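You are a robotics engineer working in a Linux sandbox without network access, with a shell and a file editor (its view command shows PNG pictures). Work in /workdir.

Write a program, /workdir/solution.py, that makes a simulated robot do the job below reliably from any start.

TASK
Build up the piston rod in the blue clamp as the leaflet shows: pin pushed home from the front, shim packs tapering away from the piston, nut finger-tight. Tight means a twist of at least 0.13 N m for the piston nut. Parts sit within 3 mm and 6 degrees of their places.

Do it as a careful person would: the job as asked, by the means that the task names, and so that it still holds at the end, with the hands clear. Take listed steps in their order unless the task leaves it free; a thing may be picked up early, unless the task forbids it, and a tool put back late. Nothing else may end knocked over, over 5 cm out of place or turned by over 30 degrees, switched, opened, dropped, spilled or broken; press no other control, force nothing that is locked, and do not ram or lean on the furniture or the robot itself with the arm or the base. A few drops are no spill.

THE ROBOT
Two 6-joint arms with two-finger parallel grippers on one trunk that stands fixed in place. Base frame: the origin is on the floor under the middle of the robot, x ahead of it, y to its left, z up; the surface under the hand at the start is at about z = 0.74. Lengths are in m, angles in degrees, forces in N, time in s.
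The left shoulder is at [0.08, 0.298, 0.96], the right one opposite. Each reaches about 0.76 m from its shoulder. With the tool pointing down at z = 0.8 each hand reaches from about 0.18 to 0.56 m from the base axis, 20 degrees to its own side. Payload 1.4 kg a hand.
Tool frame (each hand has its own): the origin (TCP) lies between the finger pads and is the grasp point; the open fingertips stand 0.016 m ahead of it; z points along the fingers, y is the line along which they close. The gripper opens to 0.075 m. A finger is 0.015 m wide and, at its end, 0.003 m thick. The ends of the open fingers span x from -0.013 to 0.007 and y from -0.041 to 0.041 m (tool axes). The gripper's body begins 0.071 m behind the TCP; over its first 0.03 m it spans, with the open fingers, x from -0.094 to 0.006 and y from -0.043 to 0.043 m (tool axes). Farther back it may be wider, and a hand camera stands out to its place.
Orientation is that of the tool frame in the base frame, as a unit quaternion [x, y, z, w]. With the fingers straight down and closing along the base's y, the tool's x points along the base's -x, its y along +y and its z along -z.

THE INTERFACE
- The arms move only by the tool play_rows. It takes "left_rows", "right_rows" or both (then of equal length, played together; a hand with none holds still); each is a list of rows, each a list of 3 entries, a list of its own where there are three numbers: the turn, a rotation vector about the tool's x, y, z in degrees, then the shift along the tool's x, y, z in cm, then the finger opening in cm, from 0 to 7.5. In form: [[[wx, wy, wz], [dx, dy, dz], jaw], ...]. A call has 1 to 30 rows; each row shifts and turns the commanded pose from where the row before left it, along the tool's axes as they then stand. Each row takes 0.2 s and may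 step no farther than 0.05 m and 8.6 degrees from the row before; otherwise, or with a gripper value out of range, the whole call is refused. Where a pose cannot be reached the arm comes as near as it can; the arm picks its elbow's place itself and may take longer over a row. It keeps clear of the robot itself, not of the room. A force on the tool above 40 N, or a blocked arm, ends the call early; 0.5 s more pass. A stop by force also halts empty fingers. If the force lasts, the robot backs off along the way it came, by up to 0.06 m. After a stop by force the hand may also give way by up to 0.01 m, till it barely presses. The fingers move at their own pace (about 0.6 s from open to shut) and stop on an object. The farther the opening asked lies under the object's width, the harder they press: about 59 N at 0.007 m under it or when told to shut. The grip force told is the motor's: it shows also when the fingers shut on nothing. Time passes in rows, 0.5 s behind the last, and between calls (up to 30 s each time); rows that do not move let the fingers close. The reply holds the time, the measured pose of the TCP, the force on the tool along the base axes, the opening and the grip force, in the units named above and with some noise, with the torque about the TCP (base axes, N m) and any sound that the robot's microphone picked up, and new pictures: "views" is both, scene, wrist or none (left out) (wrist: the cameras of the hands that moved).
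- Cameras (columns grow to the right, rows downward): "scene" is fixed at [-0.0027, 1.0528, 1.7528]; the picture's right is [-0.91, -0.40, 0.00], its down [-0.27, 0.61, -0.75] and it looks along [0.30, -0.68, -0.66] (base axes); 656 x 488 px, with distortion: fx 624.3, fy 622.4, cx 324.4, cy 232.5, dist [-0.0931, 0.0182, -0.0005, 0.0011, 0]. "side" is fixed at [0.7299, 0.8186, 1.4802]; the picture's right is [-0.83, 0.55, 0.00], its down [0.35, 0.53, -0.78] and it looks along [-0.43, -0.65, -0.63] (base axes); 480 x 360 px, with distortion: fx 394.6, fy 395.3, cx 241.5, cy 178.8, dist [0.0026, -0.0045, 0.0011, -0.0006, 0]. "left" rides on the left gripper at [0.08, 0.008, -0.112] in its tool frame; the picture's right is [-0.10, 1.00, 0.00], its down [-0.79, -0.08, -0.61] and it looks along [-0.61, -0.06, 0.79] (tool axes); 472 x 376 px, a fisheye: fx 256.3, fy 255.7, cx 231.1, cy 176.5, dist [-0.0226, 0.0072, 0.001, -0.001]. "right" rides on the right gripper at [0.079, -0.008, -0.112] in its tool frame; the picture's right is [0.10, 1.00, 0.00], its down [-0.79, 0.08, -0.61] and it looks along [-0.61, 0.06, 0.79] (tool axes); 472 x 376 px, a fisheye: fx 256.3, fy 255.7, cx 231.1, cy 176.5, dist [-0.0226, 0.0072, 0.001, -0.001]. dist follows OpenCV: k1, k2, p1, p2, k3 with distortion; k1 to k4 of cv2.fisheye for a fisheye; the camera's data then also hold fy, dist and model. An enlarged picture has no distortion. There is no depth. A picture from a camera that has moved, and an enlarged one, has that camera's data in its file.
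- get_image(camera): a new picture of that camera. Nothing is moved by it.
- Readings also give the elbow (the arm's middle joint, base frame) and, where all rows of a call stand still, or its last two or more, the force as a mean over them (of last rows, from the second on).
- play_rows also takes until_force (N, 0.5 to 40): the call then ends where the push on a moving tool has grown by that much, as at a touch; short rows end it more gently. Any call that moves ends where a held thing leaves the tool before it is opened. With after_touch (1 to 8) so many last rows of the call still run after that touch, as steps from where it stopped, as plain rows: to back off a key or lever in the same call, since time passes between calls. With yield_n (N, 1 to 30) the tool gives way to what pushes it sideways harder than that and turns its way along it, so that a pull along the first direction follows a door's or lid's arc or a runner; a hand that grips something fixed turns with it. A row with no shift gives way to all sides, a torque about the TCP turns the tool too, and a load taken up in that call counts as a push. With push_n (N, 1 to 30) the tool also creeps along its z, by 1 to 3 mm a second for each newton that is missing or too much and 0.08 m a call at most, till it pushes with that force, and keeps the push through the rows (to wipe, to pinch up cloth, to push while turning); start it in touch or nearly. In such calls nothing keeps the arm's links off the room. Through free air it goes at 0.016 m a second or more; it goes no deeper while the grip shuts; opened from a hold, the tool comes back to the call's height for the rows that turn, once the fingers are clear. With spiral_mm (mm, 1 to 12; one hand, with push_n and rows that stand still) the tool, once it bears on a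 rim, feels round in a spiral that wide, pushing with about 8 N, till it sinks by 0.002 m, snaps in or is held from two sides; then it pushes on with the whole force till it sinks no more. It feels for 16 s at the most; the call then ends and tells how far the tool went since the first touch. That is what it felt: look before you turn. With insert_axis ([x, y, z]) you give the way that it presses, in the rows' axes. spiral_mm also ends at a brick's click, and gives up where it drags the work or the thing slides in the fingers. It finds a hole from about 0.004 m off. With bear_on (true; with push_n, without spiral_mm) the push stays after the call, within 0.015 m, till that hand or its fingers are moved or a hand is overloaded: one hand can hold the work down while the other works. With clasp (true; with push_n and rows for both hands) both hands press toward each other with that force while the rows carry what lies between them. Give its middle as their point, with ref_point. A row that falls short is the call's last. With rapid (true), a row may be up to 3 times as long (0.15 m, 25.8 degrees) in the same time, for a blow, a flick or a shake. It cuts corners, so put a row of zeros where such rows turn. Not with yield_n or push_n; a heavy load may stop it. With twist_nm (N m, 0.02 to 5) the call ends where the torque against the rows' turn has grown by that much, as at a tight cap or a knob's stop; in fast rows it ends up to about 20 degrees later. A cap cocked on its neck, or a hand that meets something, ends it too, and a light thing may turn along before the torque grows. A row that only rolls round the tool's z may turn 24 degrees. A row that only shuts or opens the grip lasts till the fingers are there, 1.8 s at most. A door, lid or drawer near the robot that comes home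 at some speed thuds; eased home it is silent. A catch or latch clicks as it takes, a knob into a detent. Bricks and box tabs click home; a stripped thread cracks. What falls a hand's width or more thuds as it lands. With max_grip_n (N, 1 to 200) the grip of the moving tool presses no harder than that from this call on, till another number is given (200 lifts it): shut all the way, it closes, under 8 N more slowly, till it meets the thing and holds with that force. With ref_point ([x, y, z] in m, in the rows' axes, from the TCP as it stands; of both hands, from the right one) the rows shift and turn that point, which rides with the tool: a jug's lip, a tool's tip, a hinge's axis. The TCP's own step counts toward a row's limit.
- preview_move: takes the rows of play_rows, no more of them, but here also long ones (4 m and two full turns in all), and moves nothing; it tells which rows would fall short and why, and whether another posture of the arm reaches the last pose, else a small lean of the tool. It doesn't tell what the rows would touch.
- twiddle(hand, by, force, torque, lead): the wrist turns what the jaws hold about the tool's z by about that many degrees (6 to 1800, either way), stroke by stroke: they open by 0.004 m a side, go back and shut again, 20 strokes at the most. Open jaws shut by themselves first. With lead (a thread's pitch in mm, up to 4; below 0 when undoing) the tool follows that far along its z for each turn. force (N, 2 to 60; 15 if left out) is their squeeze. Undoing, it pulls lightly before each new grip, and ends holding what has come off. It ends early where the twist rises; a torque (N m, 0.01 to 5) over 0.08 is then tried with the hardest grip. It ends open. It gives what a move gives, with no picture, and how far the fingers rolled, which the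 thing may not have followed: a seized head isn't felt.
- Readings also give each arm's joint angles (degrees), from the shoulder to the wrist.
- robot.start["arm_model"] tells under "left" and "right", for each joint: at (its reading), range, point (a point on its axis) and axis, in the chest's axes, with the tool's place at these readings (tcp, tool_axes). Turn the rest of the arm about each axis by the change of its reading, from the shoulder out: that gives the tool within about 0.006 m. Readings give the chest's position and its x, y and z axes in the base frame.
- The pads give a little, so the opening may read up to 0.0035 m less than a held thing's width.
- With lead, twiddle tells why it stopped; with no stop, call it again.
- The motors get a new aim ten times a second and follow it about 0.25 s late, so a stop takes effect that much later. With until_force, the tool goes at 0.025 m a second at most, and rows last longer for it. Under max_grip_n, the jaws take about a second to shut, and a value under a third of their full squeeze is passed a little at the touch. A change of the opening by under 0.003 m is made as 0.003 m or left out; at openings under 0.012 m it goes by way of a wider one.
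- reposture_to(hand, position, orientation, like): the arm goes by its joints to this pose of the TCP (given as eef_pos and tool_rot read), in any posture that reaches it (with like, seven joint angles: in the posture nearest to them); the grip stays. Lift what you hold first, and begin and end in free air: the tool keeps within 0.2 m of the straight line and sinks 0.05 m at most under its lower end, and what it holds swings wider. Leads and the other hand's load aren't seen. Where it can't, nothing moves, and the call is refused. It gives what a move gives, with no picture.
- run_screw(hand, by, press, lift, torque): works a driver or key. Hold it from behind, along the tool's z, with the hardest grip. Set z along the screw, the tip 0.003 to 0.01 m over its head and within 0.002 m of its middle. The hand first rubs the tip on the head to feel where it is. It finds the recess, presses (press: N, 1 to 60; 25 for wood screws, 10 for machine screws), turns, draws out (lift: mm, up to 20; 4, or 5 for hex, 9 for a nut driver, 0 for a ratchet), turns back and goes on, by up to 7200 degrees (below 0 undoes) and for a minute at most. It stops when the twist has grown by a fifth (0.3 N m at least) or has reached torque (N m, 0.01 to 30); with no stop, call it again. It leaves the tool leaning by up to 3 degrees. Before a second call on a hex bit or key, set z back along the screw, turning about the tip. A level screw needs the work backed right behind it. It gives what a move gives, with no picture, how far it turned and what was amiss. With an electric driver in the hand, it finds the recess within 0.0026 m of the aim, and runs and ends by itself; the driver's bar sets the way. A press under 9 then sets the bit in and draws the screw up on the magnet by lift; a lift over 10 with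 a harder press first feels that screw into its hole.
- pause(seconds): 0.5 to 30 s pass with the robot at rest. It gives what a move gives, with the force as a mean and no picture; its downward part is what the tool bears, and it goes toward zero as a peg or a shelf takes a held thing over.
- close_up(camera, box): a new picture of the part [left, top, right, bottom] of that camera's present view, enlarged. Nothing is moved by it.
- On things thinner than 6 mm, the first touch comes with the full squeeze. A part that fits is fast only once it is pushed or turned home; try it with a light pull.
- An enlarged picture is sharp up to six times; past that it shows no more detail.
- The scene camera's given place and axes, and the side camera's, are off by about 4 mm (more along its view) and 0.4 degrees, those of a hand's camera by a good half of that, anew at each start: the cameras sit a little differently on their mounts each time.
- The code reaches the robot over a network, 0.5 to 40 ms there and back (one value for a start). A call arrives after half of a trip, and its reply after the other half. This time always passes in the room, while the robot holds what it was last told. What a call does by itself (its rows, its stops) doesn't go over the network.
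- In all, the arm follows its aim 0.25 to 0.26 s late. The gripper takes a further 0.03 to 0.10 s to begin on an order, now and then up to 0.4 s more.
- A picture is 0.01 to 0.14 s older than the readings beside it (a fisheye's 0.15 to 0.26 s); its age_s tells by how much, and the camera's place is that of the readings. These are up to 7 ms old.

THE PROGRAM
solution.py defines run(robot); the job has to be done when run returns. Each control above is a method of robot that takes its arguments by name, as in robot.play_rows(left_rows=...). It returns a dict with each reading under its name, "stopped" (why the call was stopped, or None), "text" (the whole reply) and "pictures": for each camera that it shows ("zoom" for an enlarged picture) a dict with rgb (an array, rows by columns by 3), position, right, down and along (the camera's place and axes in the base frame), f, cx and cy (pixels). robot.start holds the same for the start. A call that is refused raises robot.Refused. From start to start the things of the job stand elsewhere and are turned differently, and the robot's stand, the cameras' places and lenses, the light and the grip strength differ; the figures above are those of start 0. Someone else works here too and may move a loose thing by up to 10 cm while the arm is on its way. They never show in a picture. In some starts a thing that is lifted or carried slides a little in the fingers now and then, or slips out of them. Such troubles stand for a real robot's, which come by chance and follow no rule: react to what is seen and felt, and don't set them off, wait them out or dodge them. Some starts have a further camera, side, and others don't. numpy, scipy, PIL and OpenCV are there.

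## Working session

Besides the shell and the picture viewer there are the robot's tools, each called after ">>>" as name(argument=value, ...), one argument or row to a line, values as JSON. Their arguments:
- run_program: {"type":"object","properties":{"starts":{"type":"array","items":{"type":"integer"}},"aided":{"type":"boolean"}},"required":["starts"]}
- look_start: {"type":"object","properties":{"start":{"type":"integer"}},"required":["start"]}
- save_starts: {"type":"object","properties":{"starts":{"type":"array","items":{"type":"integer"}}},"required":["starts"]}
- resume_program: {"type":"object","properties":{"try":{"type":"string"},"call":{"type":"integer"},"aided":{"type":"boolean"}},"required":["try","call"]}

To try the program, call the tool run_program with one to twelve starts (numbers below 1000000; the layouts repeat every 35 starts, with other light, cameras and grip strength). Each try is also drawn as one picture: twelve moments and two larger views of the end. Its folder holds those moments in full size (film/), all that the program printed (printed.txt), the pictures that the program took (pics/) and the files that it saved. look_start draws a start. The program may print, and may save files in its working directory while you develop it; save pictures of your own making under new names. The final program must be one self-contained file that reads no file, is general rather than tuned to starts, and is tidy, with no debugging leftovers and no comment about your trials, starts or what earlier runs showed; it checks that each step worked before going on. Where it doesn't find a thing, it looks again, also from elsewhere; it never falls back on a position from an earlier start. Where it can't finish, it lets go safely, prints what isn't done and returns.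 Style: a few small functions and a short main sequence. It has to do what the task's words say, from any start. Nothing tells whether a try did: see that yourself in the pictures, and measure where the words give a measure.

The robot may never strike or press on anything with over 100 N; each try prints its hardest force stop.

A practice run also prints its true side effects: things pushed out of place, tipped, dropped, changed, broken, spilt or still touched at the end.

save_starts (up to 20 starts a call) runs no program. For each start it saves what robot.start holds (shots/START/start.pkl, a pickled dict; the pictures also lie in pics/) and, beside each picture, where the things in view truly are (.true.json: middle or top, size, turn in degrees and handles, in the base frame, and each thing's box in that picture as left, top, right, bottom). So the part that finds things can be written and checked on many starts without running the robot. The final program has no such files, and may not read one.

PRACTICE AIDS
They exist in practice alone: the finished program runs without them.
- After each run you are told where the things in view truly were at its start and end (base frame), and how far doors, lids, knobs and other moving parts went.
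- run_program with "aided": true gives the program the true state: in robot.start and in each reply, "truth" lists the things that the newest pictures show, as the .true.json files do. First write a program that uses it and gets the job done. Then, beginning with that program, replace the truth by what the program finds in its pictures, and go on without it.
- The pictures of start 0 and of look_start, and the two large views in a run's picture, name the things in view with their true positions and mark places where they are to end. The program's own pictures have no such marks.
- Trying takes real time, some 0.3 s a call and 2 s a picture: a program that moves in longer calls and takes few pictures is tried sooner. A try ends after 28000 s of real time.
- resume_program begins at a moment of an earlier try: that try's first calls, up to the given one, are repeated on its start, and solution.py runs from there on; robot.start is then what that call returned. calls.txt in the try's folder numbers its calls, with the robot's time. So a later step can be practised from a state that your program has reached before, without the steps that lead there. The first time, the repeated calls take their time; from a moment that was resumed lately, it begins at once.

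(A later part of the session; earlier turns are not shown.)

>>> run_program(
  starts=[3,4,6,7,8,9,10,21],
)

```text
start 3: the program ran to its end; ended at 493 s after 402 calls; force stops 0; side effects: none; picture: runs/029_start3/film.png
truly, at the start (base frame, m): eyed piston rod middle [0.494, 0.343, 0.852], turned -77.0 degrees; clamp pin middle [0.517, 0.246, 0.772], turned -77.0 degrees; bump washer middle [0.575, -0.139, 0.763], turned -96.0 degrees; bump rubber middle [0.333, -0.079, 0.755], turned 69.0 degrees; end cover middle [0.492, 0.139, 0.746], turned -72.0 degrees; seal head middle [0.322, 0.117, 0.751], turned 56.0 degrees; rod seal middle [0.337, 0.047, 0.744], turned -3.0 degrees; seal keeper middle [0.425, -0.196, 0.763], turned -96.0 degrees; top-out spring middle [0.608, 0.239, 0.755], turned -88.0 degrees; spring collar middle [0.32, 0.313, 0.744], turned 179.0 degrees; stop plate middle [0.489, -0.275, 0.764], turned -96.0 degrees; small shim pack middle [0.568, -0.211, 0.763], turned -96.0 degrees; large shim pack middle [0.417, -0.267, 0.763], turned -96.0 degrees; banded piston middle [0.385, 0.276, 0.747], turned 91.0 degrees; large shim pack middle [0.496, -0.203, 0.763], turned -96.0 degrees; medium shim pack middle [0.432, -0.124, 0.763], turned -96.0 degrees
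truly, at the end (base frame, m): eyed piston rod middle [0.48, 0.03, 0.876], turned -90.0 degrees; clamp pin middle [0.342, 0.233, 0.751], turned -84.0 degrees; bump washer middle [0.575, -0.139, 0.763], turned -96.0 degrees; bump rubber middle [0.333, -0.079, 0.755], turned 69.0 degrees; end cover middle [0.492, 0.139, 0.746], turned -72.0 degrees; seal head middle [0.322, 0.117, 0.751], turned 56.0 degrees; rod seal middle [0.337, 0.047, 0.744], turned -3.0 degrees; seal keeper middle [0.425, -0.196, 0.763], turned -96.0 degrees; top-out spring middle [0.608, 0.239, 0.755], turned -88.0 degrees; spring collar middle [0.32, 0.313, 0.744], turned 179.0 degrees; stop plate middle [0.489, -0.275, 0.764], turned -96.0 degrees; small shim pack middle [0.568, -0.211, 0.763], turned -96.0 degrees; large shim pack middle [0.417, -0.267, 0.763], turned -96.0 degrees; banded piston middle [0.385, 0.276, 0.747], turned 91.0 degrees; large shim pack middle [0.496, -0.203, 0.763], turned -96.0 degrees; medium shim pack middle [0.432, -0.124, 0.763], turned -96.0 degrees
Not done: pin: no clear way for the left arm | still loose: pin, bump washer, bump rubber, end cover, seal head, rod seal, seal keeper, spring, spring collar, stop plate, small blue shims, large blue shims, piston, large silver shims, medium silver shims, small silver shims, nut washer, nut

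start 4: the program ran to its end; ended at 583 s after 500 calls; force stops 0; side effects: none; picture: runs/029_start4/film.png
truly, at the start (base frame, m): eyed piston rod middle [0.438, 0.285, 0.852], turned -64.0 degrees; clamp pin middle [0.482, 0.196, 0.772], turned -64.0 degrees; bump washer middle [0.471, -0.26, 0.763], turned -94.0 degrees; bump rubber middle [0.284, -0.02, 0.755], turned -143.0 degrees; end cover middle [0.39, -0.164, 0.746], turned -178.0 degrees; seal head middle [0.257, 0.079, 0.751], turned -104.0 degrees; rod seal middle [0.318, -0.075, 0.744], turned -173.0 degrees; seal keeper middle [0.322, -0.322, 0.763], turned -94.0 degrees; top-out spring middle [0.266, 0.159, 0.755], turned -9.0 degrees; spring collar middle [0.247, 0.277, 0.744], turned 176.0 degrees; stop plate middle [0.389, -0.399, 0.764], turned -94.0 degrees; small shim pack middle [0.466, -0.332, 0.763], turned -94.0 degrees; large shim pack middle [0.317, -0.394, 0.763], turned -94.0 degrees; banded piston middle [0.331, 0.157, 0.747], turned -99.0 degrees; large shim pack middle [0.394, -0.327, 0.763], turned -94.0 degrees; medium shim pack middle [0.327, -0.251, 0.763], turned -94.0 degrees
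truly, at the end (base frame, m): eyed piston rod middle [0.43, -0.02, 0.876], turned -90.0 degrees; clamp pin middle [0.305, -0.033, 0.751], turned -57.0 degrees; bump washer middle [0.471, -0.26, 0.763], turned -94.0 degrees; bump rubber middle [0.284, -0.02, 0.755], turned -143.0 degrees; end cover middle [0.39, -0.164, 0.746], turned -178.0 degrees; seal head middle [0.257, 0.079, 0.751], turned -104.0 degrees; rod seal middle [0.318, -0.075, 0.744], turned -173.0 degrees; seal keeper middle [0.322, -0.322, 0.763], turned -94.0 degrees; top-out spring middle [0.266, 0.159, 0.755], turned -9.0 degrees; spring collar middle [0.247, 0.277, 0.744], turned 176.0 degrees; stop plate middle [0.389, -0.399, 0.764], turned -94.0 degrees; small shim pack middle [0.466, -0.332, 0.763], turned -94.0 degrees; large shim pack middle [0.317, -0.394, 0.763], turned -94.0 degrees; banded piston middle [0.331, 0.157, 0.747], turned -99.0 degrees; large shim pack middle [0.394, -0.327, 0.763], turned -94.0 degrees; medium shim pack middle [0.327, -0.251, 0.763], turned -94.0 degrees
Not done: pin: no clear way for the left arm | still loose: pin, bump washer, bump rubber, end cover, seal head, rod seal, seal keeper, spring, spring collar, stop plate, small blue shims, large blue shims, piston, large silver shims, medium silver shims, small silver shims, nut washer, nut

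start 6: the program ran to its end; ended at 491 s after 375 calls; force stops 0; side effects: none; picture: runs/029_start6/film.png
truly, at the start (base frame, m): eyed piston rod middle [0.487, 0.321, 0.852], turned -127.0 degrees; clamp pin middle [0.428, 0.24, 0.772], turned -127.0 degrees; bump washer middle [0.47, -0.171, 0.763], turned -92.0 degrees; bump rubber middle [0.319, 0.445, 0.755], turned -44.0 degrees; end cover middle [0.496, -0.017, 0.746], turned -77.0 degrees; seal head middle [0.304, 0.133, 0.751], turned 176.0 degrees; rod seal middle [0.214, -0.105, 0.744], turned -73.0 degrees; seal keeper middle [0.323, -0.238, 0.763], turned -92.0 degrees; top-out spring middle [0.263, 0.055, 0.755], turned -77.0 degrees; spring collar middle [0.197, 0.297, 0.744], turned 52.0 degrees; stop plate middle [0.393, -0.313, 0.764], turned -92.0 degrees; small shim pack middle [0.467, -0.243, 0.763], turned -92.0 degrees; large shim pack middle [0.321, -0.31, 0.763], turned -92.0 degrees; banded piston middle [0.303, 0.209, 0.747], turned -120.0 degrees; large shim pack middle [0.395, -0.241, 0.763], turned -92.0 degrees; medium shim pack middle [0.326, -0.166, 0.763], turned -92.0 degrees
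truly, at the end (base frame, m): eyed piston rod middle [0.38, 0.03, 0.876], turned -90.0 degrees; clamp pin middle [0.429, 0.236, 0.772], turned -127.0 degrees; bump washer middle [0.47, -0.171, 0.763], turned -92.0 degrees; bump rubber middle [0.319, 0.445, 0.755], turned -44.0 degrees; end cover middle [0.496, -0.017, 0.746], turned -77.0 degrees; seal head middle [0.304, 0.133, 0.751], turned 176.0 degrees; rod seal middle [0.214, -0.105, 0.744], turned -73.0 degrees; seal keeper middle [0.323, -0.238, 0.763], turned -92.0 degrees; top-out spring middle [0.263, 0.055, 0.755], turned -77.0 degrees; spring collar middle [0.197, 0.297, 0.744], turned 52.0 degrees; stop plate middle [0.393, -0.313, 0.764], turned -92.0 degrees; small shim pack middle [0.467, -0.243, 0.763], turned -92.0 degrees; large shim pack middle [0.321, -0.31, 0.763], turned -92.0 degrees; banded piston middle [0.303, 0.209, 0.747], turned -120.0 degrees; large shim pack middle [0.395, -0.241, 0.763], turned -92.0 degrees; medium shim pack middle [0.326, -0.166, 0.763], turned -92.0 degrees
Not done: pin: the grip missed it | still loose: pin, bump washer, bump rubber, end cover, seal head, rod seal, seal keeper, spring, spring collar, stop plate, small blue shims, large blue shims, piston, large silver shims, medium silver shims, small silver shims, nut washer, nut

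start 7: the program ran to its end; ended at 797 s after 765 calls; force stops 1, the hardest at 40 N; side effects: none; picture: runs/029_start7/film.png
truly, at the start (base frame, m): eyed piston rod middle [0.55, 0.376, 0.852], turned -95.0 degrees; clamp pin middle [0.541, 0.277, 0.772], turned -95.0 degrees; bump washer middle [0.553, -0.17, 0.763], turned -127.0 degrees; bump rubber middle [0.283, 0.446, 0.755], turned 71.0 degrees; end cover middle [0.243, -0.013, 0.746], turned -179.0 degrees; seal head middle [0.443, 0.211, 0.751], turned -19.0 degrees; rod seal middle [0.273, 0.517, 0.744], turned 5.0 degrees; seal keeper middle [0.394, -0.141, 0.763], turned -127.0 degrees; top-out spring middle [0.341, 0.255, 0.755], turned 92.0 degrees; spring collar middle [0.275, 0.379, 0.744], turned 14.0 degrees; stop plate middle [0.408, -0.242, 0.764], turned -127.0 degrees; small shim pack middle [0.509, -0.228, 0.763], turned -127.0 degrees; large shim pack middle [0.351, -0.198, 0.763], turned -127.0 degrees; banded piston middle [0.31, 0.326, 0.747], turned 3.0 degrees; large shim pack middle [0.452, -0.184, 0.763], turned -127.0 degrees; medium shim pack middle [0.438, -0.083, 0.763], turned -127.0 degrees
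truly, at the end (base frame, m): eyed piston rod middle [0.43, 0.08, 0.876], turned -90.0 degrees; clamp pin middle [0.305, 0.084, 0.751], turned -103.0 degrees; bump washer middle [0.553, -0.17, 0.763], turned -127.0 degrees; bump rubber middle [0.283, 0.446, 0.755], turned 71.0 degrees; end cover middle [0.243, -0.013, 0.746], turned -179.0 degrees; seal head middle [0.443, 0.211, 0.751], turned -19.0 degrees; rod seal middle [0.273, 0.517, 0.744], turned 5.0 degrees; seal keeper middle [0.394, -0.141, 0.763], turned -127.0 degrees; top-out spring middle [0.341, 0.255, 0.755], turned 92.0 degrees; spring collar middle [0.275, 0.379, 0.744], turned 14.0 degrees; stop plate middle [0.408, -0.242, 0.764], turned -127.0 degrees; small shim pack middle [0.509, -0.228, 0.763], turned -127.0 degrees; large shim pack middle [0.351, -0.198, 0.763], turned -127.0 degrees; banded piston middle [0.31, 0.326, 0.747], turned 3.0 degrees; large shim pack middle [0.452, -0.184, 0.763], turned -127.0 degrees; medium shim pack middle [0.438, -0.083, 0.763], turned -127.0 degrees
Not done: pin: no clear way for the left arm | still loose: pin, bump washer, bump rubber, end cover, seal head, rod seal, seal keeper, spring, spring collar, stop plate, small blue shims, large blue shims, piston, large silver shims, medium silver shims, small silver shims, nut washer, nut

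start 8: the program ran to its end; ended at 572 s after 513 calls; force stops 0; side effects: none; picture: runs/029_start8/film.png
truly, at the start (base frame, m): eyed piston rod middle [0.496, 0.342, 0.852], turned -61.0 degrees; clamp pin middle [0.546, 0.255, 0.772], turned -61.0 degrees; bump washer middle [0.527, -0.239, 0.763], turned -81.0 degrees; bump rubber middle [0.436, 0.107, 0.755], turned -157.0 degrees; end cover middle [0.372, -0.074, 0.746], turned 87.0 degrees; seal head middle [0.316, 0.047, 0.751], turned -107.0 degrees; rod seal middle [0.598, -0.15, 0.744], turned 13.0 degrees; seal keeper middle [0.397, -0.334, 0.763], turned -81.0 degrees; top-out spring middle [0.627, -0.065, 0.755], turned -112.0 degrees; spring collar middle [0.273, 0.422, 0.744], turned 126.0 degrees; stop plate middle [0.48, -0.393, 0.764], turned -81.0 degrees; small shim pack middle [0.539, -0.31, 0.763], turned -81.0 degrees; large shim pack middle [0.409, -0.405, 0.763], turned -81.0 degrees; banded piston middle [0.34, 0.145, 0.747], turned 71.0 degrees; large shim pack middle [0.468, -0.322, 0.763], turned -81.0 degrees; medium shim pack middle [0.385, -0.263, 0.763], turned -81.0 degrees
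truly, at the end (base frame, m): eyed piston rod middle [0.48, -0.02, 0.876], turned -92.0 degrees; clamp pin middle [0.467, -0.02, 0.788], turned -89.0 degrees; bump washer middle [0.527, -0.239, 0.763], turned -81.0 degrees; bump rubber middle [0.436, 0.107, 0.755], turned -157.0 degrees; end cover middle [0.372, -0.074, 0.746], turned 87.0 degrees; seal head middle [0.316, 0.047, 0.751], turned -107.0 degrees; rod seal middle [0.598, -0.15, 0.744], turned 13.0 degrees; seal keeper middle [0.397, -0.334, 0.763], turned -81.0 degrees; top-out spring middle [0.627, -0.065, 0.755], turned -112.0 degrees; spring collar middle [0.273, 0.422, 0.744], turned 126.0 degrees; stop plate middle [0.48, -0.393, 0.764], turned -81.0 degrees; small shim pack middle [0.539, -0.31, 0.763], turned -81.0 degrees; large shim pack middle [0.409, -0.405, 0.763], turned -81.0 degrees; banded piston middle [0.34, 0.145, 0.747], turned 71.0 degrees; large shim pack middle [0.468, -0.322, 0.763], turned -81.0 degrees; medium shim pack middle [0.385, -0.263, 0.763], turned -81.0 degrees

start 9: the program ran to its end; ended at 706 s after 593 calls; force stops 0; side effects: none; picture: runs/029_start9/film.png
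truly, at the start (base frame, m): eyed piston rod middle [0.447, 0.324, 0.852], turned -100.0 degrees; clamp pin middle [0.43, 0.225, 0.772], turned -100.0 degrees; bump washer middle [0.545, -0.182, 0.763], turned -97.0 degrees; bump rubber middle [0.276, 0.237, 0.755], turned 73.0 degrees; end cover middle [0.56, 0.025, 0.746], turned -115.0 degrees; seal head middle [0.482, 0.474, 0.751], turned -50.0 degrees; rod seal middle [0.324, 0.362, 0.744], turned -47.0 degrees; seal keeper middle [0.393, -0.236, 0.763], turned -97.0 degrees; top-out spring middle [0.361, 0.017, 0.755], turned 89.0 degrees; spring collar middle [0.226, 0.093, 0.744], turned 54.0 degrees; stop plate middle [0.456, -0.316, 0.764], turned -97.0 degrees; small shim pack middle [0.536, -0.254, 0.763], turned -97.0 degrees; large shim pack middle [0.384, -0.307, 0.763], turned -97.0 degrees; banded piston middle [0.297, 0.146, 0.747], turned 106.0 degrees; large shim pack middle [0.464, -0.245, 0.763], turned -97.0 degrees; medium shim pack middle [0.402, -0.165, 0.763], turned -97.0 degrees
truly, at the end (base frame, m): eyed piston rod middle [0.43, 0.03, 0.876], turned -90.0 degrees; clamp pin middle [0.417, 0.03, 0.788], turned -91.0 degrees; bump washer middle [0.545, -0.182, 0.763], turned -97.0 degrees; bump rubber middle [0.276, 0.237, 0.755], turned 73.0 degrees; end cover middle [0.56, 0.025, 0.746], turned -115.0 degrees; seal head middle [0.482, 0.474, 0.751], turned -50.0 degrees; rod seal middle [0.324, 0.362, 0.744], turned -47.0 degrees; seal keeper middle [0.393, -0.236, 0.763], turned -97.0 degrees; top-out spring middle [0.361, 0.017, 0.755], turned 89.0 degrees; spring collar middle [0.226, 0.093, 0.744], turned 54.0 degrees; stop plate middle [0.456, -0.316, 0.764], turned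 -97.0 degrees; small shim pack middle [0.536, -0.254, 0.763], turned -97.0 degrees; large shim pack middle [0.384, -0.307, 0.763], turned -97.0 degrees; banded piston middle [0.297, 0.146, 0.747], turned 106.0 degrees; large shim pack middle [0.464, -0.245, 0.763], turned -97.0 degrees; medium shim pack middle [0.402, -0.165, 0.763], turned -97.0 degrees

start 10: the program ran to its end; ended at 525 s after 455 calls; force stops 0; side effects: none; picture: runs/029_start10/film.png
truly, at the start (base frame, m): eyed piston rod middle [0.592, 0.362, 0.852], turned -91.0 degrees; clamp pin middle [0.592, 0.262, 0.772], turned -91.0 degrees; bump washer middle [0.608, -0.209, 0.763], turned -103.0 degrees; bump rubber middle [0.405, 0.122, 0.755], turned 20.0 degrees; end cover middle [0.484, 0.156, 0.746], turned -135.0 degrees; seal head middle [0.401, 0.266, 0.751], turned 79.0 degrees; rod seal middle [0.484, 0.036, 0.744], turned 167.0 degrees; seal keeper middle [0.452, -0.248, 0.763], turned -103.0 degrees; top-out spring middle [0.579, 0.161, 0.755], turned -64.0 degrees; spring collar middle [0.432, 0.414, 0.744], turned -173.0 degrees; stop plate middle [0.507, -0.334, 0.764], turned -103.0 degrees; small shim pack middle [0.593, -0.28, 0.763], turned -103.0 degrees; large shim pack middle [0.436, -0.319, 0.763], turned -103.0 degrees; banded piston middle [0.477, 0.255, 0.747], turned -117.0 degrees; large shim pack middle [0.522, -0.264, 0.763], turned -103.0 degrees; medium shim pack middle [0.468, -0.178, 0.763], turned -103.0 degrees
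truly, at the end (base frame, m): eyed piston rod middle [0.58, 0.03, 0.876], turned -90.0 degrees; clamp pin middle [0.568, 0.03, 0.788], turned -90.0 degrees; bump washer middle [0.608, -0.209, 0.763], turned -103.0 degrees; bump rubber middle [0.405, 0.122, 0.755], turned 20.0 degrees; end cover middle [0.484, 0.156, 0.746], turned -135.0 degrees; seal head middle [0.401, 0.266, 0.751], turned 79.0 degrees; rod seal middle [0.484, 0.036, 0.744], turned 167.0 degrees; seal keeper middle [0.452, -0.248, 0.763], turned -103.0 degrees; top-out spring middle [0.579, 0.161, 0.755], turned -64.0 degrees; spring collar middle [0.432, 0.414, 0.744], turned -173.0 degrees; stop plate middle [0.507, -0.334, 0.764], turned -103.0 degrees; small shim pack middle [0.593, -0.28, 0.763], turned -103.0 degrees; large shim pack middle [0.436, -0.319, 0.763], turned -103.0 degrees; banded piston middle [0.477, 0.255, 0.747], turned -117.0 degrees; large shim pack middle [0.522, -0.264, 0.763], turned -103.0 degrees; medium shim pack middle [0.468, -0.178, 0.763], turned -103.0 degrees

start 21: the program ran to its end; ended at 703 s after 536 calls; force stops 0; side effects: none; picture: runs/029_start21/film.png
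truly, at the start (base frame, m): eyed piston rod middle [0.647, 0.311, 0.852], turned -97.0 degrees; clamp pin middle [0.636, 0.212, 0.772], turned -97.0 degrees; bump washer middle [0.537, -0.196, 0.763], turned -70.0 degrees; bump rubber middle [0.375, 0.408, 0.755], turned 168.0 degrees; end cover middle [0.645, 0.078, 0.746], turned -124.0 degrees; seal head middle [0.516, 0.431, 0.751], turned -35.0 degrees; rod seal middle [0.346, 0.041, 0.744], turned 107.0 degrees; seal keeper middle [0.426, -0.312, 0.763], turned -70.0 degrees; top-out spring middle [0.493, 0.243, 0.755], turned 46.0 degrees; spring collar middle [0.545, 0.287, 0.744], turned -95.0 degrees; stop plate middle [0.518, -0.356, 0.764], turned -70.0 degrees; small shim pack middle [0.561, -0.264, 0.763], turned -70.0 degrees; large shim pack middle [0.45, -0.38, 0.763], turned -70.0 degrees; banded piston middle [0.374, 0.13, 0.747], turned 129.0 degrees; large shim pack middle [0.494, -0.288, 0.763], turned -70.0 degrees; medium shim pack middle [0.401, -0.245, 0.763], turned -70.0 degrees
truly, at the end (base frame, m): eyed piston rod middle [0.53, -0.02, 0.876], turned -92.0 degrees; clamp pin middle [0.517, -0.02, 0.788], turned -90.0 degrees; bump washer middle [0.537, -0.196, 0.763], turned -70.0 degrees; bump rubber middle [0.375, 0.408, 0.755], turned 168.0 degrees; end cover middle [0.645, 0.078, 0.746], turned -124.0 degrees; seal head middle [0.516, 0.431, 0.751], turned -35.0 degrees; rod seal middle [0.346, 0.041, 0.744], turned 107.0 degrees; seal keeper middle [0.426, -0.312, 0.763], turned -70.0 degrees; top-out spring middle [0.493, 0.243, 0.755], turned 46.0 degrees; spring collar middle [0.545, 0.287, 0.744], turned -95.0 degrees; stop plate middle [0.518, -0.356, 0.764], turned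 -70.0 degrees; small shim pack middle [0.561, -0.264, 0.763], turned -70.0 degrees; large shim pack middle [0.45, -0.38, 0.763], turned -70.0 degrees; banded piston middle [0.374, 0.13, 0.747], turned 129.0 degrees; large shim pack middle [0.494, -0.288, 0.763], turned -70.0 degrees; medium shim pack middle [0.401, -0.245, 0.763], turned -70.0 degrees
```

```bash
cd /workdir/runs; cut -c1-170 029_start3/log.txt | sed 's/  */ /g' | head -90
```

```text
cal left True 8 [0.4818 0.0335 0.74 ] [-0. 0.2 -0.3 0. 1.3 2. ]
cal right True 8 [0.4771 0.0281 0.74 ] [-0.3 0.1 0.9 1.5 -1.4 3.5]
cal worst [2.6 1.8 2.2 0.6 0.6 0.4]
survey #114 t=116 real=256 cpu=45 missing [] {'pin': [0.505, 0.243, 0.772], 'bump washer': [0.571, -0.143, 0.759], 'bump rubber': [0.329, -0.08, 0.738], 'end cover': [0.4
== rod 0 #114 t=116 real=256 cpu=45
 plan left [ 8. 22. 139. -38. -5. 3.] [-39. 24. 117. -15. 24. -17.]
 sight [-0.5 1.6 -0.9][ 0.9 -0.7 -1.3] 0.63 col 0.0
 sight [ 0.7 0.5 -0.3][0.3 0.5 3.2] 0.63 col 0.0
 grip #126 err [ 0.3 -0.1 -0.7] rot [ 0. 0.5 -0.1] F [0.6 0.2 1. ] w 0.0135 52.9
 in hand [ 1.1 -1.6 -0.1][-1. -0. -1.3] 0.83
 mark [ 3. -0.4 0.6][ 0.1 -0.2 0.5] 0.69
 in hand [-0. -0. 0.1][-0.1 -0. 0.1] 0.84
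 mark [-0.5 -0.9 0.7][ 0. -0.2 0.5] 0.76
 hover #157 err [ 0.4 -0.1 2.9] rot [-0.2 -0.3 -0. ] F [-0.3 0.2 -3.9] w 0.0135 53.5
 slid 0 0 left 0.0 #163 err [ 0.6 0.6 -26.4] rot [-0.3 -0.6 0.2] F [ 0.7 -1.3 -2.6] w 0.0135 53.1
 mark [-0. 0.2 -1. ][ 0.1 -0.1 0.5] 0.74
 seat [0. 0.2 0.3][ 0.4 0. -0.1] 0.89
STASH rod #169 t=192 real=329 cpu=48
== pin 0 #169 t=192 real=329 cpu=48
 plan left [-11. 30. 122. -7. 14. -19.] [-46. 29. 117. 6. 26. -39.]
 sight [ 1.2 0.5 -3.1][-0. -0.3 0.7] 0.68 col 1.6
 sight [-1.4 -1.7 -0.1][ 0. -0.1 -0.1] 0.68 col 3.4
 grip #179 err [-0. -0.4 -0.8] rot [ 0.1 0.6 -0.2] F [-0.2 -0.4 0.1] w 0.0205 53.2
 !#183 play_rows {} STOP stopped in row 5 (left hand): the held thing left the tool; the commanded pose is now the measured one []
TROUBLE it slipped out of the fingers #183 t=206 real=343 cpu=49
 mark [-0.2 -1.4 -0.7][-0. -0.3 -0.2] 0.74
 seat [ 9.2 -0.1 0.4][0. 0.1 0.1] 0.16
== pin 1 #188 t=210 real=348 cpu=49
survey #236 t=255 real=441 cpu=100 missing ['pin'] {}
TROUBLE no clear way for the left arm #254 t=298 real=472 cpu=100
 mark [ 0.3 0.1 -0.1][-0. -0.5 -0.1] 0.73
 seat [ 9.1 -0. 0.3][ 0. -0. 0.] 0.17
== pin 2 #259 t=304 real=477 cpu=100
survey #307 t=348 real=564 cpu=147 missing ['pin'] {}
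TROUBLE no clear way for the left arm #325 t=391 real=593 cpu=147
 mark [ 0.1 0.5 -0.1][-0.1 -0.3 -0.1] 0.71
 seat [9.8 0.3 0.7][0. 0.2 3.1] 0.16
== pin 3 #330 t=397 real=598 cpu=148
survey #378 t=441 real=699 cpu=192 missing ['pin'] {}
TROUBLE no clear way for the left arm #396 t=484 real=724 cpu=193
 mark [ 0.2 -0.1 0.4][-0.1 -0.5 -0.1] 0.72
 seat [ 9.8 1.2 -0. ][ 0. -0. 5.9] 0.18
END #402 t=493 real=731 cpu=193
```

```bash
cd /workdir/runs; for s in 4 6 7; do echo "##### $s"; cut -c1-140 029_start$s/log.txt | sed 's/  */ /g' | grep -v -E "^ (mark|seat \[ ?(9|8))" | head -48; done
```

```text
##### 4
cal left True 8 [ 0.4252 -0.0202 0.74 ] [-0. 0.4 0. 1.3 0.8 -0.4]
cal right True 8 [ 0.4244 -0.0214 0.74 ] [-0.8 -0.1 0.7 1.9 0.5 -4.7]
cal worst [1.2 1.5 1.7 0.4 0.2 0.4]
survey #102 t=110 real=251 cpu=46 missing [] {'pin': [0.465, 0.189, 0.772], 'bump washer': [0.464, -0.266, 0.755], 'bump rubber': [0.275, -0
== rod 0 #102 t=110 real=251 cpu=46
 plan right [56. 67. 54. 3. 7. -5.] [ 36. 15. 133. -24. 3. -2.]
 sight [4.4 1.6 3.6][-0.1 0.2 -4.1] 0.69 col 0.0
 sight [-1.4 2.3 0.6][ 0.3 -0.7 5. ] 0.62 col 0.0
 grip #114 err [ 0.4 -0.4 -1. ] rot [ 0. 0. -0.4] F [-0.6 -0.6 0.1] w 0.0133 56.3
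 narrow [ 0.4 0.9 -0.2][ 0.6 -0.6 0.2] 0.75 wide [-0.8 0. -0.2][-0.6 1.2 0.5] 0.66
 in hand [ 0.4 0.9 -0.2][ 0.6 -0.6 0.2] 0.75
 in hand [ 0.2 0.1 -0.1][ 0.1 -0.1 0.6] 0.79
 hover #147 err [ 0.2 -0.6 3.5] rot [0.1 0.2 0.2] F [-2.2 -0.8 -3.5] w 0.0133 55.9
 slid 0 0 left 27.0 #150 err [0.8 0.8 0.2] rot [ 0.2 -0.2 0.1] F [ 0.8 0.8 -5. ] w 0.0133 56.1
 hover #153 err [-0. -0. 3.7] rot [0.1 0. 0.3] F [ 0. -0.2 -2.6] w 0.0133 56.1
 slid 1 0 left 27.7 #156 err [1.3 1. 1. ] rot [ 0.1 -0.1 0.2] F [ 0.8 -1.1 -2.6] w 0.0133 55.7
 hover #164 err [0.2 0.6 4.2] rot [ 0.2 -0.2 0.2] F [-0.8 -0.4 -2.5] w 0.0133 56.1
 slid -1 0 left 0.5 #169 err [ 2.2 1.6 -26.5] rot [ 0.3 -0.5 0. ] F [ 0. 0.1 -2.1] w 0.0133 56.3
 seat [ 0.1 -0.1 0.1][ 0.1 0.1 -2.9] 0.75
STASH rod #175 t=204 real=343 cpu=49
== pin 0 #175 t=204 real=343 cpu=49
 plan right [ 55. 66. 53. 27. -18. 24.] [ 55. 24. 123. 8. -30. 48.]
 sight [ 2.6 -0.7 1.7][-0.1 -0.5 0.9] 0.86 col 1.0
 sight [-1.2 0.6 -0.7][ 0.1 -0.1 0.1] 0.74 col 2.7
 grip #191 err [ 0.3 0.4 -0.8] rot [-0.1 -0.1 -0.2] F [ 1.2 1.7 -0.1] w 0.0203 55.9
 !#196 play_rows {} STOP None ["right hand out of reach, approached as far as the arm can: row 9 (row 9: the arm would meet the robot's bod
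 in hand [0.8 0.3 0.5][ 0.1 -0.3 0.6] 0.8
 !#201 play_rows {} STOP None ["right hand out of reach, approached as far as the arm can: row 1 (row 1: the arm would meet the robot's bod
 !#202 play_rows {} STOP None ["right hand out of reach, approached as far as the arm can: row 1 (row 1: the arm would meet the robot's bod
 !#203 play_rows {} STOP None ["right hand out of reach, approached as far as the arm can: row 1 (row 1: the arm would meet the robot's bod
 !#204 play_rows {} STOP None ["right hand out of reach, approached as far as the arm can: row 1 (row 1: the arm would meet the robot's bod
 !#205 play_rows {} STOP None ["right hand out of reach, approached as far as the arm can: row 1 (row 1: the arm would meet the robot's bod
 !#206 play_rows {} STOP None ["right hand out of reach, approached as far as the arm can: row 1 (row 1: the arm would meet the robot's bod
 !#207 play_rows {} STOP None ["right hand out of reach, approached as far as the arm can: row 1 (row 1: the arm would meet the robot's bod
 !#208 play_rows {} STOP None ["right hand out of reach, approached as far as the arm can: row 1 (row 1: the arm would meet the robot's bod
 in hand [ 0.4 -0. -0.1][-0. 0. -0.1] 0.78
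 !#213 play_rows {} STOP None ["right hand out of reach, approached as far as the arm can: row 1 (row 1: the arm would meet the robot's bod
 !#214 play_rows {} STOP None ["right hand out of reach, approached as far as the arm can: row 1 (row 1: the arm would meet the robot's bod
 !#215 play_rows {} STOP None ["right hand out of reach, approached as far as the arm can: row 1 (row 1: the arm would meet the robot's bod
 !#216 play_rows {} STOP None ["right hand out of reach, approached as far as the arm can: row 1 (row 1: the arm would meet the robot's bod
 !#217 play_rows {} STOP None ["right hand out of reach, approached as far as the arm can: row 1 (row 1: the arm would meet the robot's bod
 !#218 play_rows {} STOP None ["right hand out of reach, approached as far as the arm can: row 1 (row 1: the arm would meet the robot's bod
 !#219 play_rows {} STOP None ["right hand out of reach, approached as far as the arm can: row 1 (row 1: the arm would meet the robot's bod
 !#220 play_rows {} STOP None ["right hand out of reach, approached as far as the arm can: row 1 (row 1: the arm would meet the robot's bod
 hover #220 err [-12.9 -2. 22.2] rot [-0.8 -0.3 0.6] F [ 0.2 1.3 -0.7] w 0.0203 55.5
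 slid 0 0 left 29.7 #227 err [16.6 -4. 20.4] rot [-1. 1.3 0.9] F [-0.1 -0.6 -0.9] w 0.0203 55.6
 hover #230 err [-3.6 0.2 -0.3] rot [-0.1 -0.3 -0.1] F [0.3 0. 0. ] w 0.0203 56.2
 slid 1 0 left 46.5 #235 err [ 0.4 -3.5 -5.7] rot [-1.1 0.9 0.1] F [ 0.4 1.3 -0.3] w 0.0203 55.8
##### 6
cal left True 8 [0.3745 0.0254 0.74 ] [-0. 0.5 -0. 0.5 -2. 4.3]
cal right True 8 [0.3797 0.0284 0.74 ] [-1. 0.4 0.4 1.2 0. -1.8]
cal worst [2. 3.1 1.2 0.5 0.4 0.8]
survey #102 t=108 real=252 cpu=45 missing [] {'pin': [0.412, 0.245, 0.771], 'bump washer': [0.463, -0.178, 0.756], 'bump rubber': [0.31, 0.4
== rod 0 #102 t=108 real=252 cpu=45
 plan left [ 14. 22. 136. -27. -34. 26.] [-56. 19. 121. 8. 50. -50.]
 sight [ 0.2 5.5 -0.9][ 0.7 -0. 0.7] 0.67 col 0.0
 sight [ 0.8 0.2 -0.5][ 0.2 0.4 -0.3] 0.52 col 0.0
 grip #111 err [ 0.5 -0.1 -0.2] rot [0.2 0.3 0.1] F [-0.6 0.1 1.2] w 0.0135 57.2
 in hand [ 2.2 -0.4 -0.7][-0.6 -0.5 -0.2] 0.78
 in hand [-0.2 -0.2 -0. ][-0.3 1.2 0.3] 0.87
 hover #138 err [-0.3 0.3 3.5] rot [ 0.1 -0. -0.3] F [ 0. 0.1 -1.8] w 0.0135 56.7
 slid 0 0 left 26.8 #141 err [ 1. -0.2 -0. ] rot [ 0.2 -0.5 -0.4] F [-2.1 0.5 -1. ] w 0.0135 56.5
 hover #144 err [-0. -0.5 3.8] rot [0.1 0.5 0.2] F [-0.9 0.5 -4.4] w 0.0135 56.9
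 slid 1 0 left 28.3 #147 err [ 1.2 -2.6 1.8] rot [-0.5 0. 0.3] F [ 0.2 0. -4. ] w 0.0135 57.5
 hover #155 err [-0.5 0.1 2.9] rot [ 0. 0.3 -0.2] F [-0.5 -0.8 -3.3] w 0.0135 57.5
 slid -1 0 left 0.2 #162 err [ 1.2 0.5 -26.1] rot [-0.5 -0.5 0.1] F [ 0.8 0.1 -2. ] w 0.0135 57.0
 seat [ 0.1 0. -0. ][ 0.1 -0. 0.1] 0.88
 !#168 play_rows {} STOP None ["left hand out of reach, approached as far as the arm can: row 4 (row 4: the arm would meet the robot's body
STASH rod #168 t=193 real=335 cpu=47
== pin 0 #168 t=193 real=335 cpu=47
 plan left [ 1. 17. 143. -11. -23. 33.] [-60. 19. 131. 8. 32. -53.]
 sight [ 2.2 2.2 -2.4][-0. 0.4 -0.1] 0.86 col 1.8
 sight [ 0. -0.6 -0.4][-0. 0.1 -0. ] 0.69 col 4.0
 grip #177 err [-0.4 -0.2 -1. ] rot [-0.1 -0.1 0.1] F [-0.1 -0.6 0.6] w 0.0203 57.4
TROUBLE no clear way for the left arm #180 t=207 real=354 cpu=54
 hover #186 err [0.1 0.1 3.2] rot [-0. 0.2 -0.1] F [-0.6 -0.4 0.3] w 0.0203 56.4
 slid 0 0 left 0.3 #189 err [ 2.7 -1.1 -5.7] rot [-0.1 -0. -0.1] F [-0.6 -0.1 1.3] w 0.0203 56.8
 seat [-2.7 -0.8 1.1][-0. 0.5 6.1] 0.14
== pin 1 #196 t=227 real=373 cpu=55
survey #244 t=271 real=464 cpu=103 missing [] {'spring collar': [0.193, 0.299, 0.738]}
 plan left [ 1. 18. 142. -11. -23. 32.] [-60. 20. 130. 8. 32. -53.]
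 sight [0.8 3. 0.3][0. 0.3 0.1] 0.84 col 1.9
 sight [-0.2 -0.7 -0.4][0. 0. 0.5] 0.62 col 4.0
 grip #253 err [0.1 0.5 0.2] rot [-0. 0.2 -0.1] F [-0.1 -0.9 0.2] w 0.0203 57.0
TROUBLE no clear way for the left arm #256 t=314 real=503 cpu=109
 hover #259 err [ 0. -0.3 3.3] rot [ 0.2 0.2 -0.1] F [-0.9 0.6 0.2] w 0.0203 57.0
 slid 0 0 left -0.1 #261 err [ 1.4 -1.3 -6.1] rot [ 0.1 0.1 -0.1] F [-0.7 0.1 1.2] w 0.0203 56.5
 seat [-5.2 0.1 0.6][ 0. 0.2 -5.8] 0.07
== pin 2 #268 t=331 real=520 cpu=110
survey #316 t=374 real=603 cpu=154 missing [] {'pin': [0.426, 0.239, 0.758]}
TROUBLE it lies out of reach #316 t=374 real=603 cpu=154
== pin 3 #316 t=374 real=603 cpu=154
survey #363 t=445 real=703 cpu=191 missing [] {'pin': [0.416, 0.241, 0.77]}
 plan left [ 1. 18. 142. -11. -23. 32.] [-60. 19. 131. 8. 32. -53.]
 sight [ 2. 2.8 -1.1][ 0. 0.6 -0.1] 0.91 col 1.6
 sight [ 0.1 -0.6 -0.7][0. 0.3 0.3] 0.62 col 4.0
 grip #372 err [-0.2 -0. -0.6] rot [ 0.2 -0.2 0.2] F [-0.2 -0.1 -0.2] w 0.0293 57.0
##### 7
cal left True 8 [0.4215 0.0837 0.74 ] [0. 0.3 0.3 2.2 1.2 3.1]
cal right True 8 [0.4339 0.0825 0.74 ] [ 0.2 0.4 0.3 -2.9 -1.8 -1.7]
cal worst [2.2 5.1 2.6 0.9 0.4 0.4]
survey #102 t=109 real=244 cpu=47 missing [] {'pin': [0.533, 0.285, 0.77], 'bump washer': [0.555, -0.171, 0.76], 'bump rubber': [0.283, 0.44
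== rod 0 #102 t=109 real=244 cpu=47
 plan left [ 23. 36. 109. -4. -45. 41.] [-31. 8. 141. -26. 0. -0.]
 sight [-1.4 -1.7 -1.2][ 0.7 -0.7 1.4] 0.71 col 0.0
 sight [-0.1 1.2 -0.2][0.4 0.4 0.3] 0.61 col 0.0
 grip #114 err [-0.2 -0.1 -0.4] rot [ 0.2 0. -0.1] F [0.2 0.2 0.5] w 0.0133 57.5
 in hand [ 0.6 -1.1 -0.1][-0.7 0.2 -0.5] 0.75
 in hand [-0.1 0.1 0.2][ 0.4 0.3 -0.1] 0.83
 hover #141 err [0.4 0.2 3.7] rot [-0.2 -0. 0.1] F [-0.6 0.4 -3.2] w 0.0133 58.2
 slid 0 0 left 25.9 #145 err [ 2.8 -0.7 -0.4] rot [-0.6 -0.9 0.2] F [-1.9 0.3 -1.7] w 0.0133 58.3
 hover #150 err [-0.3 0. 3.7] rot [-0.2 -0.1 -0.2] F [-2.2 1.8 -1.7] w 0.0133 58.2
 slid 1 0 left -0.3 #156 err [ 1.1 -0.1 -26.9] rot [-0.6 -0.8 -0.1] F [ 0. -0.2 -2.8] w 0.0133 57.9
 seat [-0.1 -0.1 -0.1][-0. 0. 0.] 0.87
STASH rod #162 t=189 real=323 cpu=50
== pin 0 #162 t=189 real=323 cpu=50
 plan left [ -0. 30. 122. -10. -3. 4.] [-47. 16. 137. -1. 27. -40.]
 sight [-3.1 -1.8 -1.7][-0. -0.1 1. ] 0.82 col 1.7
 sight [-0.1 -2. -0.7][-0. -0.1 -0.1] 0.69 col 3.4
 grip #175 err [ 0.7 0.3 -0.6] rot [-0. 0. 0.2] F [ 0.4 0.2 -0.7] w 0.0201 57.8
 !#180 play_rows {} STOP None ["left hand out of reach, approached as far as the arm can: row 11 (row 11: the arm would meet the robot's bo
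 in hand [0.6 0. 0.5][ 0.6 0. -0.1] 0.8
 !#185 play_rows {} STOP None ["left hand out of reach, approached as far as the arm can: row 1 (row 1: the arm would meet the robot's body
 !#186 play_rows {} STOP None ["left hand out of reach, approached as far as the arm can: row 1 (row 1: the arm would meet the robot's body
 !#187 play_rows {} STOP None ["left hand out of reach, approached as far as the arm can: row 1 (row 1: the arm would meet the robot's body
 !#188 play_rows {} STOP None ["left hand out of reach, approached as far as the arm can: row 1 (row 1: the arm would meet the robot's body
 !#189 play_rows {} STOP None ["left hand out of reach, approached as far as the arm can: row 1 (row 1: the arm would meet the robot's body
 !#190 play_rows {} STOP None ["left hand out of reach, approached as far as the arm can: row 1 (row 1: the arm would meet the robot's body
 !#191 play_rows {} STOP None ["left hand out of reach, approached as far as the arm can: row 1 (row 1: the arm would meet the robot's body
 !#192 play_rows {} STOP None ["left hand out of reach, approached as far as the arm can: row 1 (row 1: the arm would meet the robot's body
 in hand [ 0. 0. -0.][ 0.3 -0. -0. ] 0.81
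 !#197 play_rows {} STOP None ["left hand out of reach, approached as far as the arm can: row 1 (row 1: the arm would meet the robot's body
 !#198 play_rows {} STOP None ["left hand out of reach, approached as far as the arm can: row 1 (row 1: the arm would meet the robot's body
 !#199 play_rows {} STOP None ["left hand out of reach, approached as far as the arm can: row 1 (row 1: the arm would meet the robot's body
 !#200 play_rows {} STOP None ["left hand out of reach, approached as far as the arm can: row 1 (row 1: the arm would meet the robot's body
 !#201 play_rows {} STOP None ["left hand out of reach, approached as far as the arm can: row 1 (row 1: the arm would meet the robot's body
 !#202 play_rows {} STOP None ["left hand out of reach, approached as far as the arm can: row 1 (row 1: the arm would meet the robot's body
 !#203 play_rows {} STOP None ["left hand out of reach, approached as far as the arm can: row 1 (row 1: the arm would meet the robot's body
 !#204 play_rows {} STOP None ["left hand out of reach, approached as far as the arm can: row 1 (row 1: the arm would meet the robot's body
 hover #204 err [-18.3 3.5 28.9] rot [ 0.7 0.6 -0.6] F [-0.5 0.2 1. ] w 0.0201 57.8
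 slid 0 0 left 30.1 #211 err [14.4 7.5 24.1] rot [ 1.7 2.3 -0.6] F [ 0.5 -2.3 -0.7] w 0.0201 58.2
 hover #213 err [-4. 0. -0.2] rot [-0.3 -0.3 -0.1] F [ 0.2 -0.1 0.3] w 0.0201 58.3
 slid 1 0 left 45.8 #218 err [ 1. 3.3 -5. ] rot [ 0.6 1.5 -0.4] F [-0.1 -0.9 -0.6] w 0.0201 58.1
 hover #221 err [-3.3 0.1 0.8] rot [-0. -0.3 -0. ] F [ 0.2 0.5 -0.8] w 0.0201 58.2
 slid -1 0 left 45.6 #226 err [ 1.1 1.3 -3.3] rot [ 0.5 1. -0.4] F [-0.2 -1.9 -0.3] w 0.0201 58.2
 hover #232 err [-3.9 0.1 -0.4] rot [ 0.2 -0. 0.1] F [-0.3 0.2 -0.6] w 0.0201 57.7
```

```bash
cd /workdir/runs; grep -m2 "would meet" 029_start7/log.txt | cut -c1-330;  grep -m1 "would meet" 029_start6/log.txt | cut -c1-330; for s in 4 7; do echo "##### $s"; cut -c1-140 029_start$s/log.txt | sed 's/  */ /g' | grep -v -E "^ (mark|seat \[ ?(9|8))|out of reach, appr|hover|in hand" | sed -n '/== pin 0/,$p' | head -42 | sed 's/ rot .*//' ; done
```

```text
  !#180 play_rows {} STOP None ["left hand out of reach, approached as far as the arm can: row 11 (row 11: the arm would meet the robot's body; short by 0.025 m and 0.0 degrees)"]
  !#185 play_rows {} STOP None ["left hand out of reach, approached as far as the arm can: row 1 (row 1: the arm would meet the robot's body; short by 0.008 m and 0.0 degrees)"]
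  !#168 play_rows {} STOP None ["left hand out of reach, approached as far as the arm can: row 4 (row 4: the arm would meet the robot's body; short by 0.018 m and 0.0 degrees)"]
##### 4
== pin 0 #175 t=204 real=343 cpu=49
 plan right [ 55. 66. 53. 27. -18. 24.] [ 55. 24. 123. 8. -30. 48.]
 sight [ 2.6 -0.7 1.7][-0.1 -0.5 0.9] 0.86 col 1.0
 sight [-1.2 0.6 -0.7][ 0.1 -0.1 0.1] 0.74 col 2.7
 grip #191 err [ 0.3 0.4 -0.8]
 slid 0 0 left 29.7 #227 err [16.6 -4. 20.4]
 slid 1 0 left 46.5 #235 err [ 0.4 -3.5 -5.7]
 slid -1 0 left 46.1 #242 err [ 0.7 -3.3 -3.1]
 slid 2 0 left 32.0 #251 err [15.8 -0.8 -1.9]
 slid -2 0 left 26.9 #263 err [18.9 -3. -5. ]
 slid 0 1 left 0.9 #272 err [48.1 7.8 5.5]
 seat [16.9 -0.8 0.6][-0. 0.3 0.5] 0.18
 seat [10.1 -0.2 -0.8][ 0. -0.3 3.4] 0.2
== pin 1 #283 t=297 real=447 cpu=52
survey #331 t=341 real=536 cpu=99 missing ['pin'] {}
TROUBLE no clear way for the left arm #349 t=384 real=565 cpu=99
== pin 2 #355 t=391 real=571 cpu=100
survey #403 t=435 real=659 cpu=146 missing ['pin'] {}
TROUBLE no clear way for the left arm #421 t=479 real=686 cpu=147
== pin 3 #427 t=485 real=692 cpu=147
survey #475 t=529 real=767 cpu=191 missing ['pin'] {}
TROUBLE no clear way for the left arm #493 t=572 real=795 cpu=192
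 seat [ 0.2 -0.6 -0.6][ 0. -0.1 6.2] 0.13
END #500 t=582 real=803 cpu=192
##### 7
== pin 0 #162 t=189 real=323 cpu=50
 plan left [ -0. 30. 122. -10. -3. 4.] [-47. 16. 137. -1. 27. -40.]
 sight [-3.1 -1.8 -1.7][-0. -0.1 1. ] 0.82 col 1.7
 sight [-0.1 -2. -0.7][-0. -0.1 -0.1] 0.69 col 3.4
 grip #175 err [ 0.7 0.3 -0.6]
 slid 0 0 left 30.1 #211 err [14.4 7.5 24.1]
 slid 1 0 left 45.8 #218 err [ 1. 3.3 -5. ]
 slid -1 0 left 45.6 #226 err [ 1.1 1.3 -3.3]
 slid 2 0 left 45.9 #237 err [ 0.8 1.6 -2.3]
 slid -2 0 left 37.2 #251 err [ 7.2 -0.2 -7.3]
 slid 0 1 left 46.0 #259 err [ 1.3 1.7 -2.5]
 slid 0 -1 left 45.5 #272 err [ 1.3 1.9 -3.6]
 narrow [ 2.3 0.8 -0.9][-0.2 -0. 0.3] 0.45 wide [-2.1 0.3 5. ][ 0.3 -11.7 0.4] 0.92
 slid 0 0 left 14.8 #301 err [33.8 -0.5 1. ]
 slid 1 0 left 14.6 #316 err [34. -0.2 -0.5]
 slid -1 0 left 14.4 #328 err [35. 0.3 2.3]
 slid 2 0 left 14.0 #344 err [34.7 0.1 -1.3]
 slid -2 0 left 14.1 #359 err [35.9 0. 2.5]
 slid 0 1 left 14.1 #373 err [34.9 -1.4 0.1]
 slid 0 -1 left 14.5 #385 err [35.3 0.1 -0.1]
 slid 0 0 left 12.1 #414 err [37.7 -0.1 0.7]
 slid 1 0 left 11.5 #428 err [36.2 -0.5 -0. ]
 !#439 play_rows {} STOP stopped in row 2 (left hand): the force on the tool passed its limit at 40 N (the readings are from after the stop
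 slid -1 0 left 9.0 #439 err [40. 0.3 0.6]
 !#440 play_rows {} STOP None ['stops so far: 1, the hardest at 40 N']
 !#441 play_rows {} STOP None ['stops so far: 1, the hardest at 40 N']
 !#442 play_rows {} STOP None ['stops so far: 1, the hardest at 40 N']
 !#443 play_rows {} STOP None ['stops so far: 1, the hardest at 40 N']
 !#444 play_rows {} STOP None ['stops so far: 1, the hardest at 40 N']
 !#445 play_rows {} STOP None ['stops so far: 1, the hardest at 40 N']
 !#446 play_rows {} STOP None ['stops so far: 1, the hardest at 40 N']
 !#447 play_rows {} STOP None ['stops so far: 1, the hardest at 40 N']
 !#448 play_rows {} STOP None ['stops so far: 1, the hardest at 40 N']
 !#449 play_rows {} STOP None ['stops so far: 1, the hardest at 40 N']
 !#450 play_rows {} STOP None ['stops so far: 1, the hardest at 40 N']
 !#451 play_rows {} STOP None ['stops so far: 1, the hardest at 40 N']
 !#452 play_rows {} STOP None ['stops so far: 1, the hardest at 40 N']
 !#453 play_rows {} STOP None ['stops so far: 1, the hardest at 40 N']
 !#454 play_rows {} STOP None ['stops so far: 1, the hardest at 40 N']
 !#455 play_rows {} STOP None ['stops so far: 1, the hardest at 40 N']
 slid 2 0 left 11.1 #455 err [37.4 -0.3 -0.9]
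 !#456 play_rows {} STOP None ['stops so far: 1, the hardest at 40 N']
```

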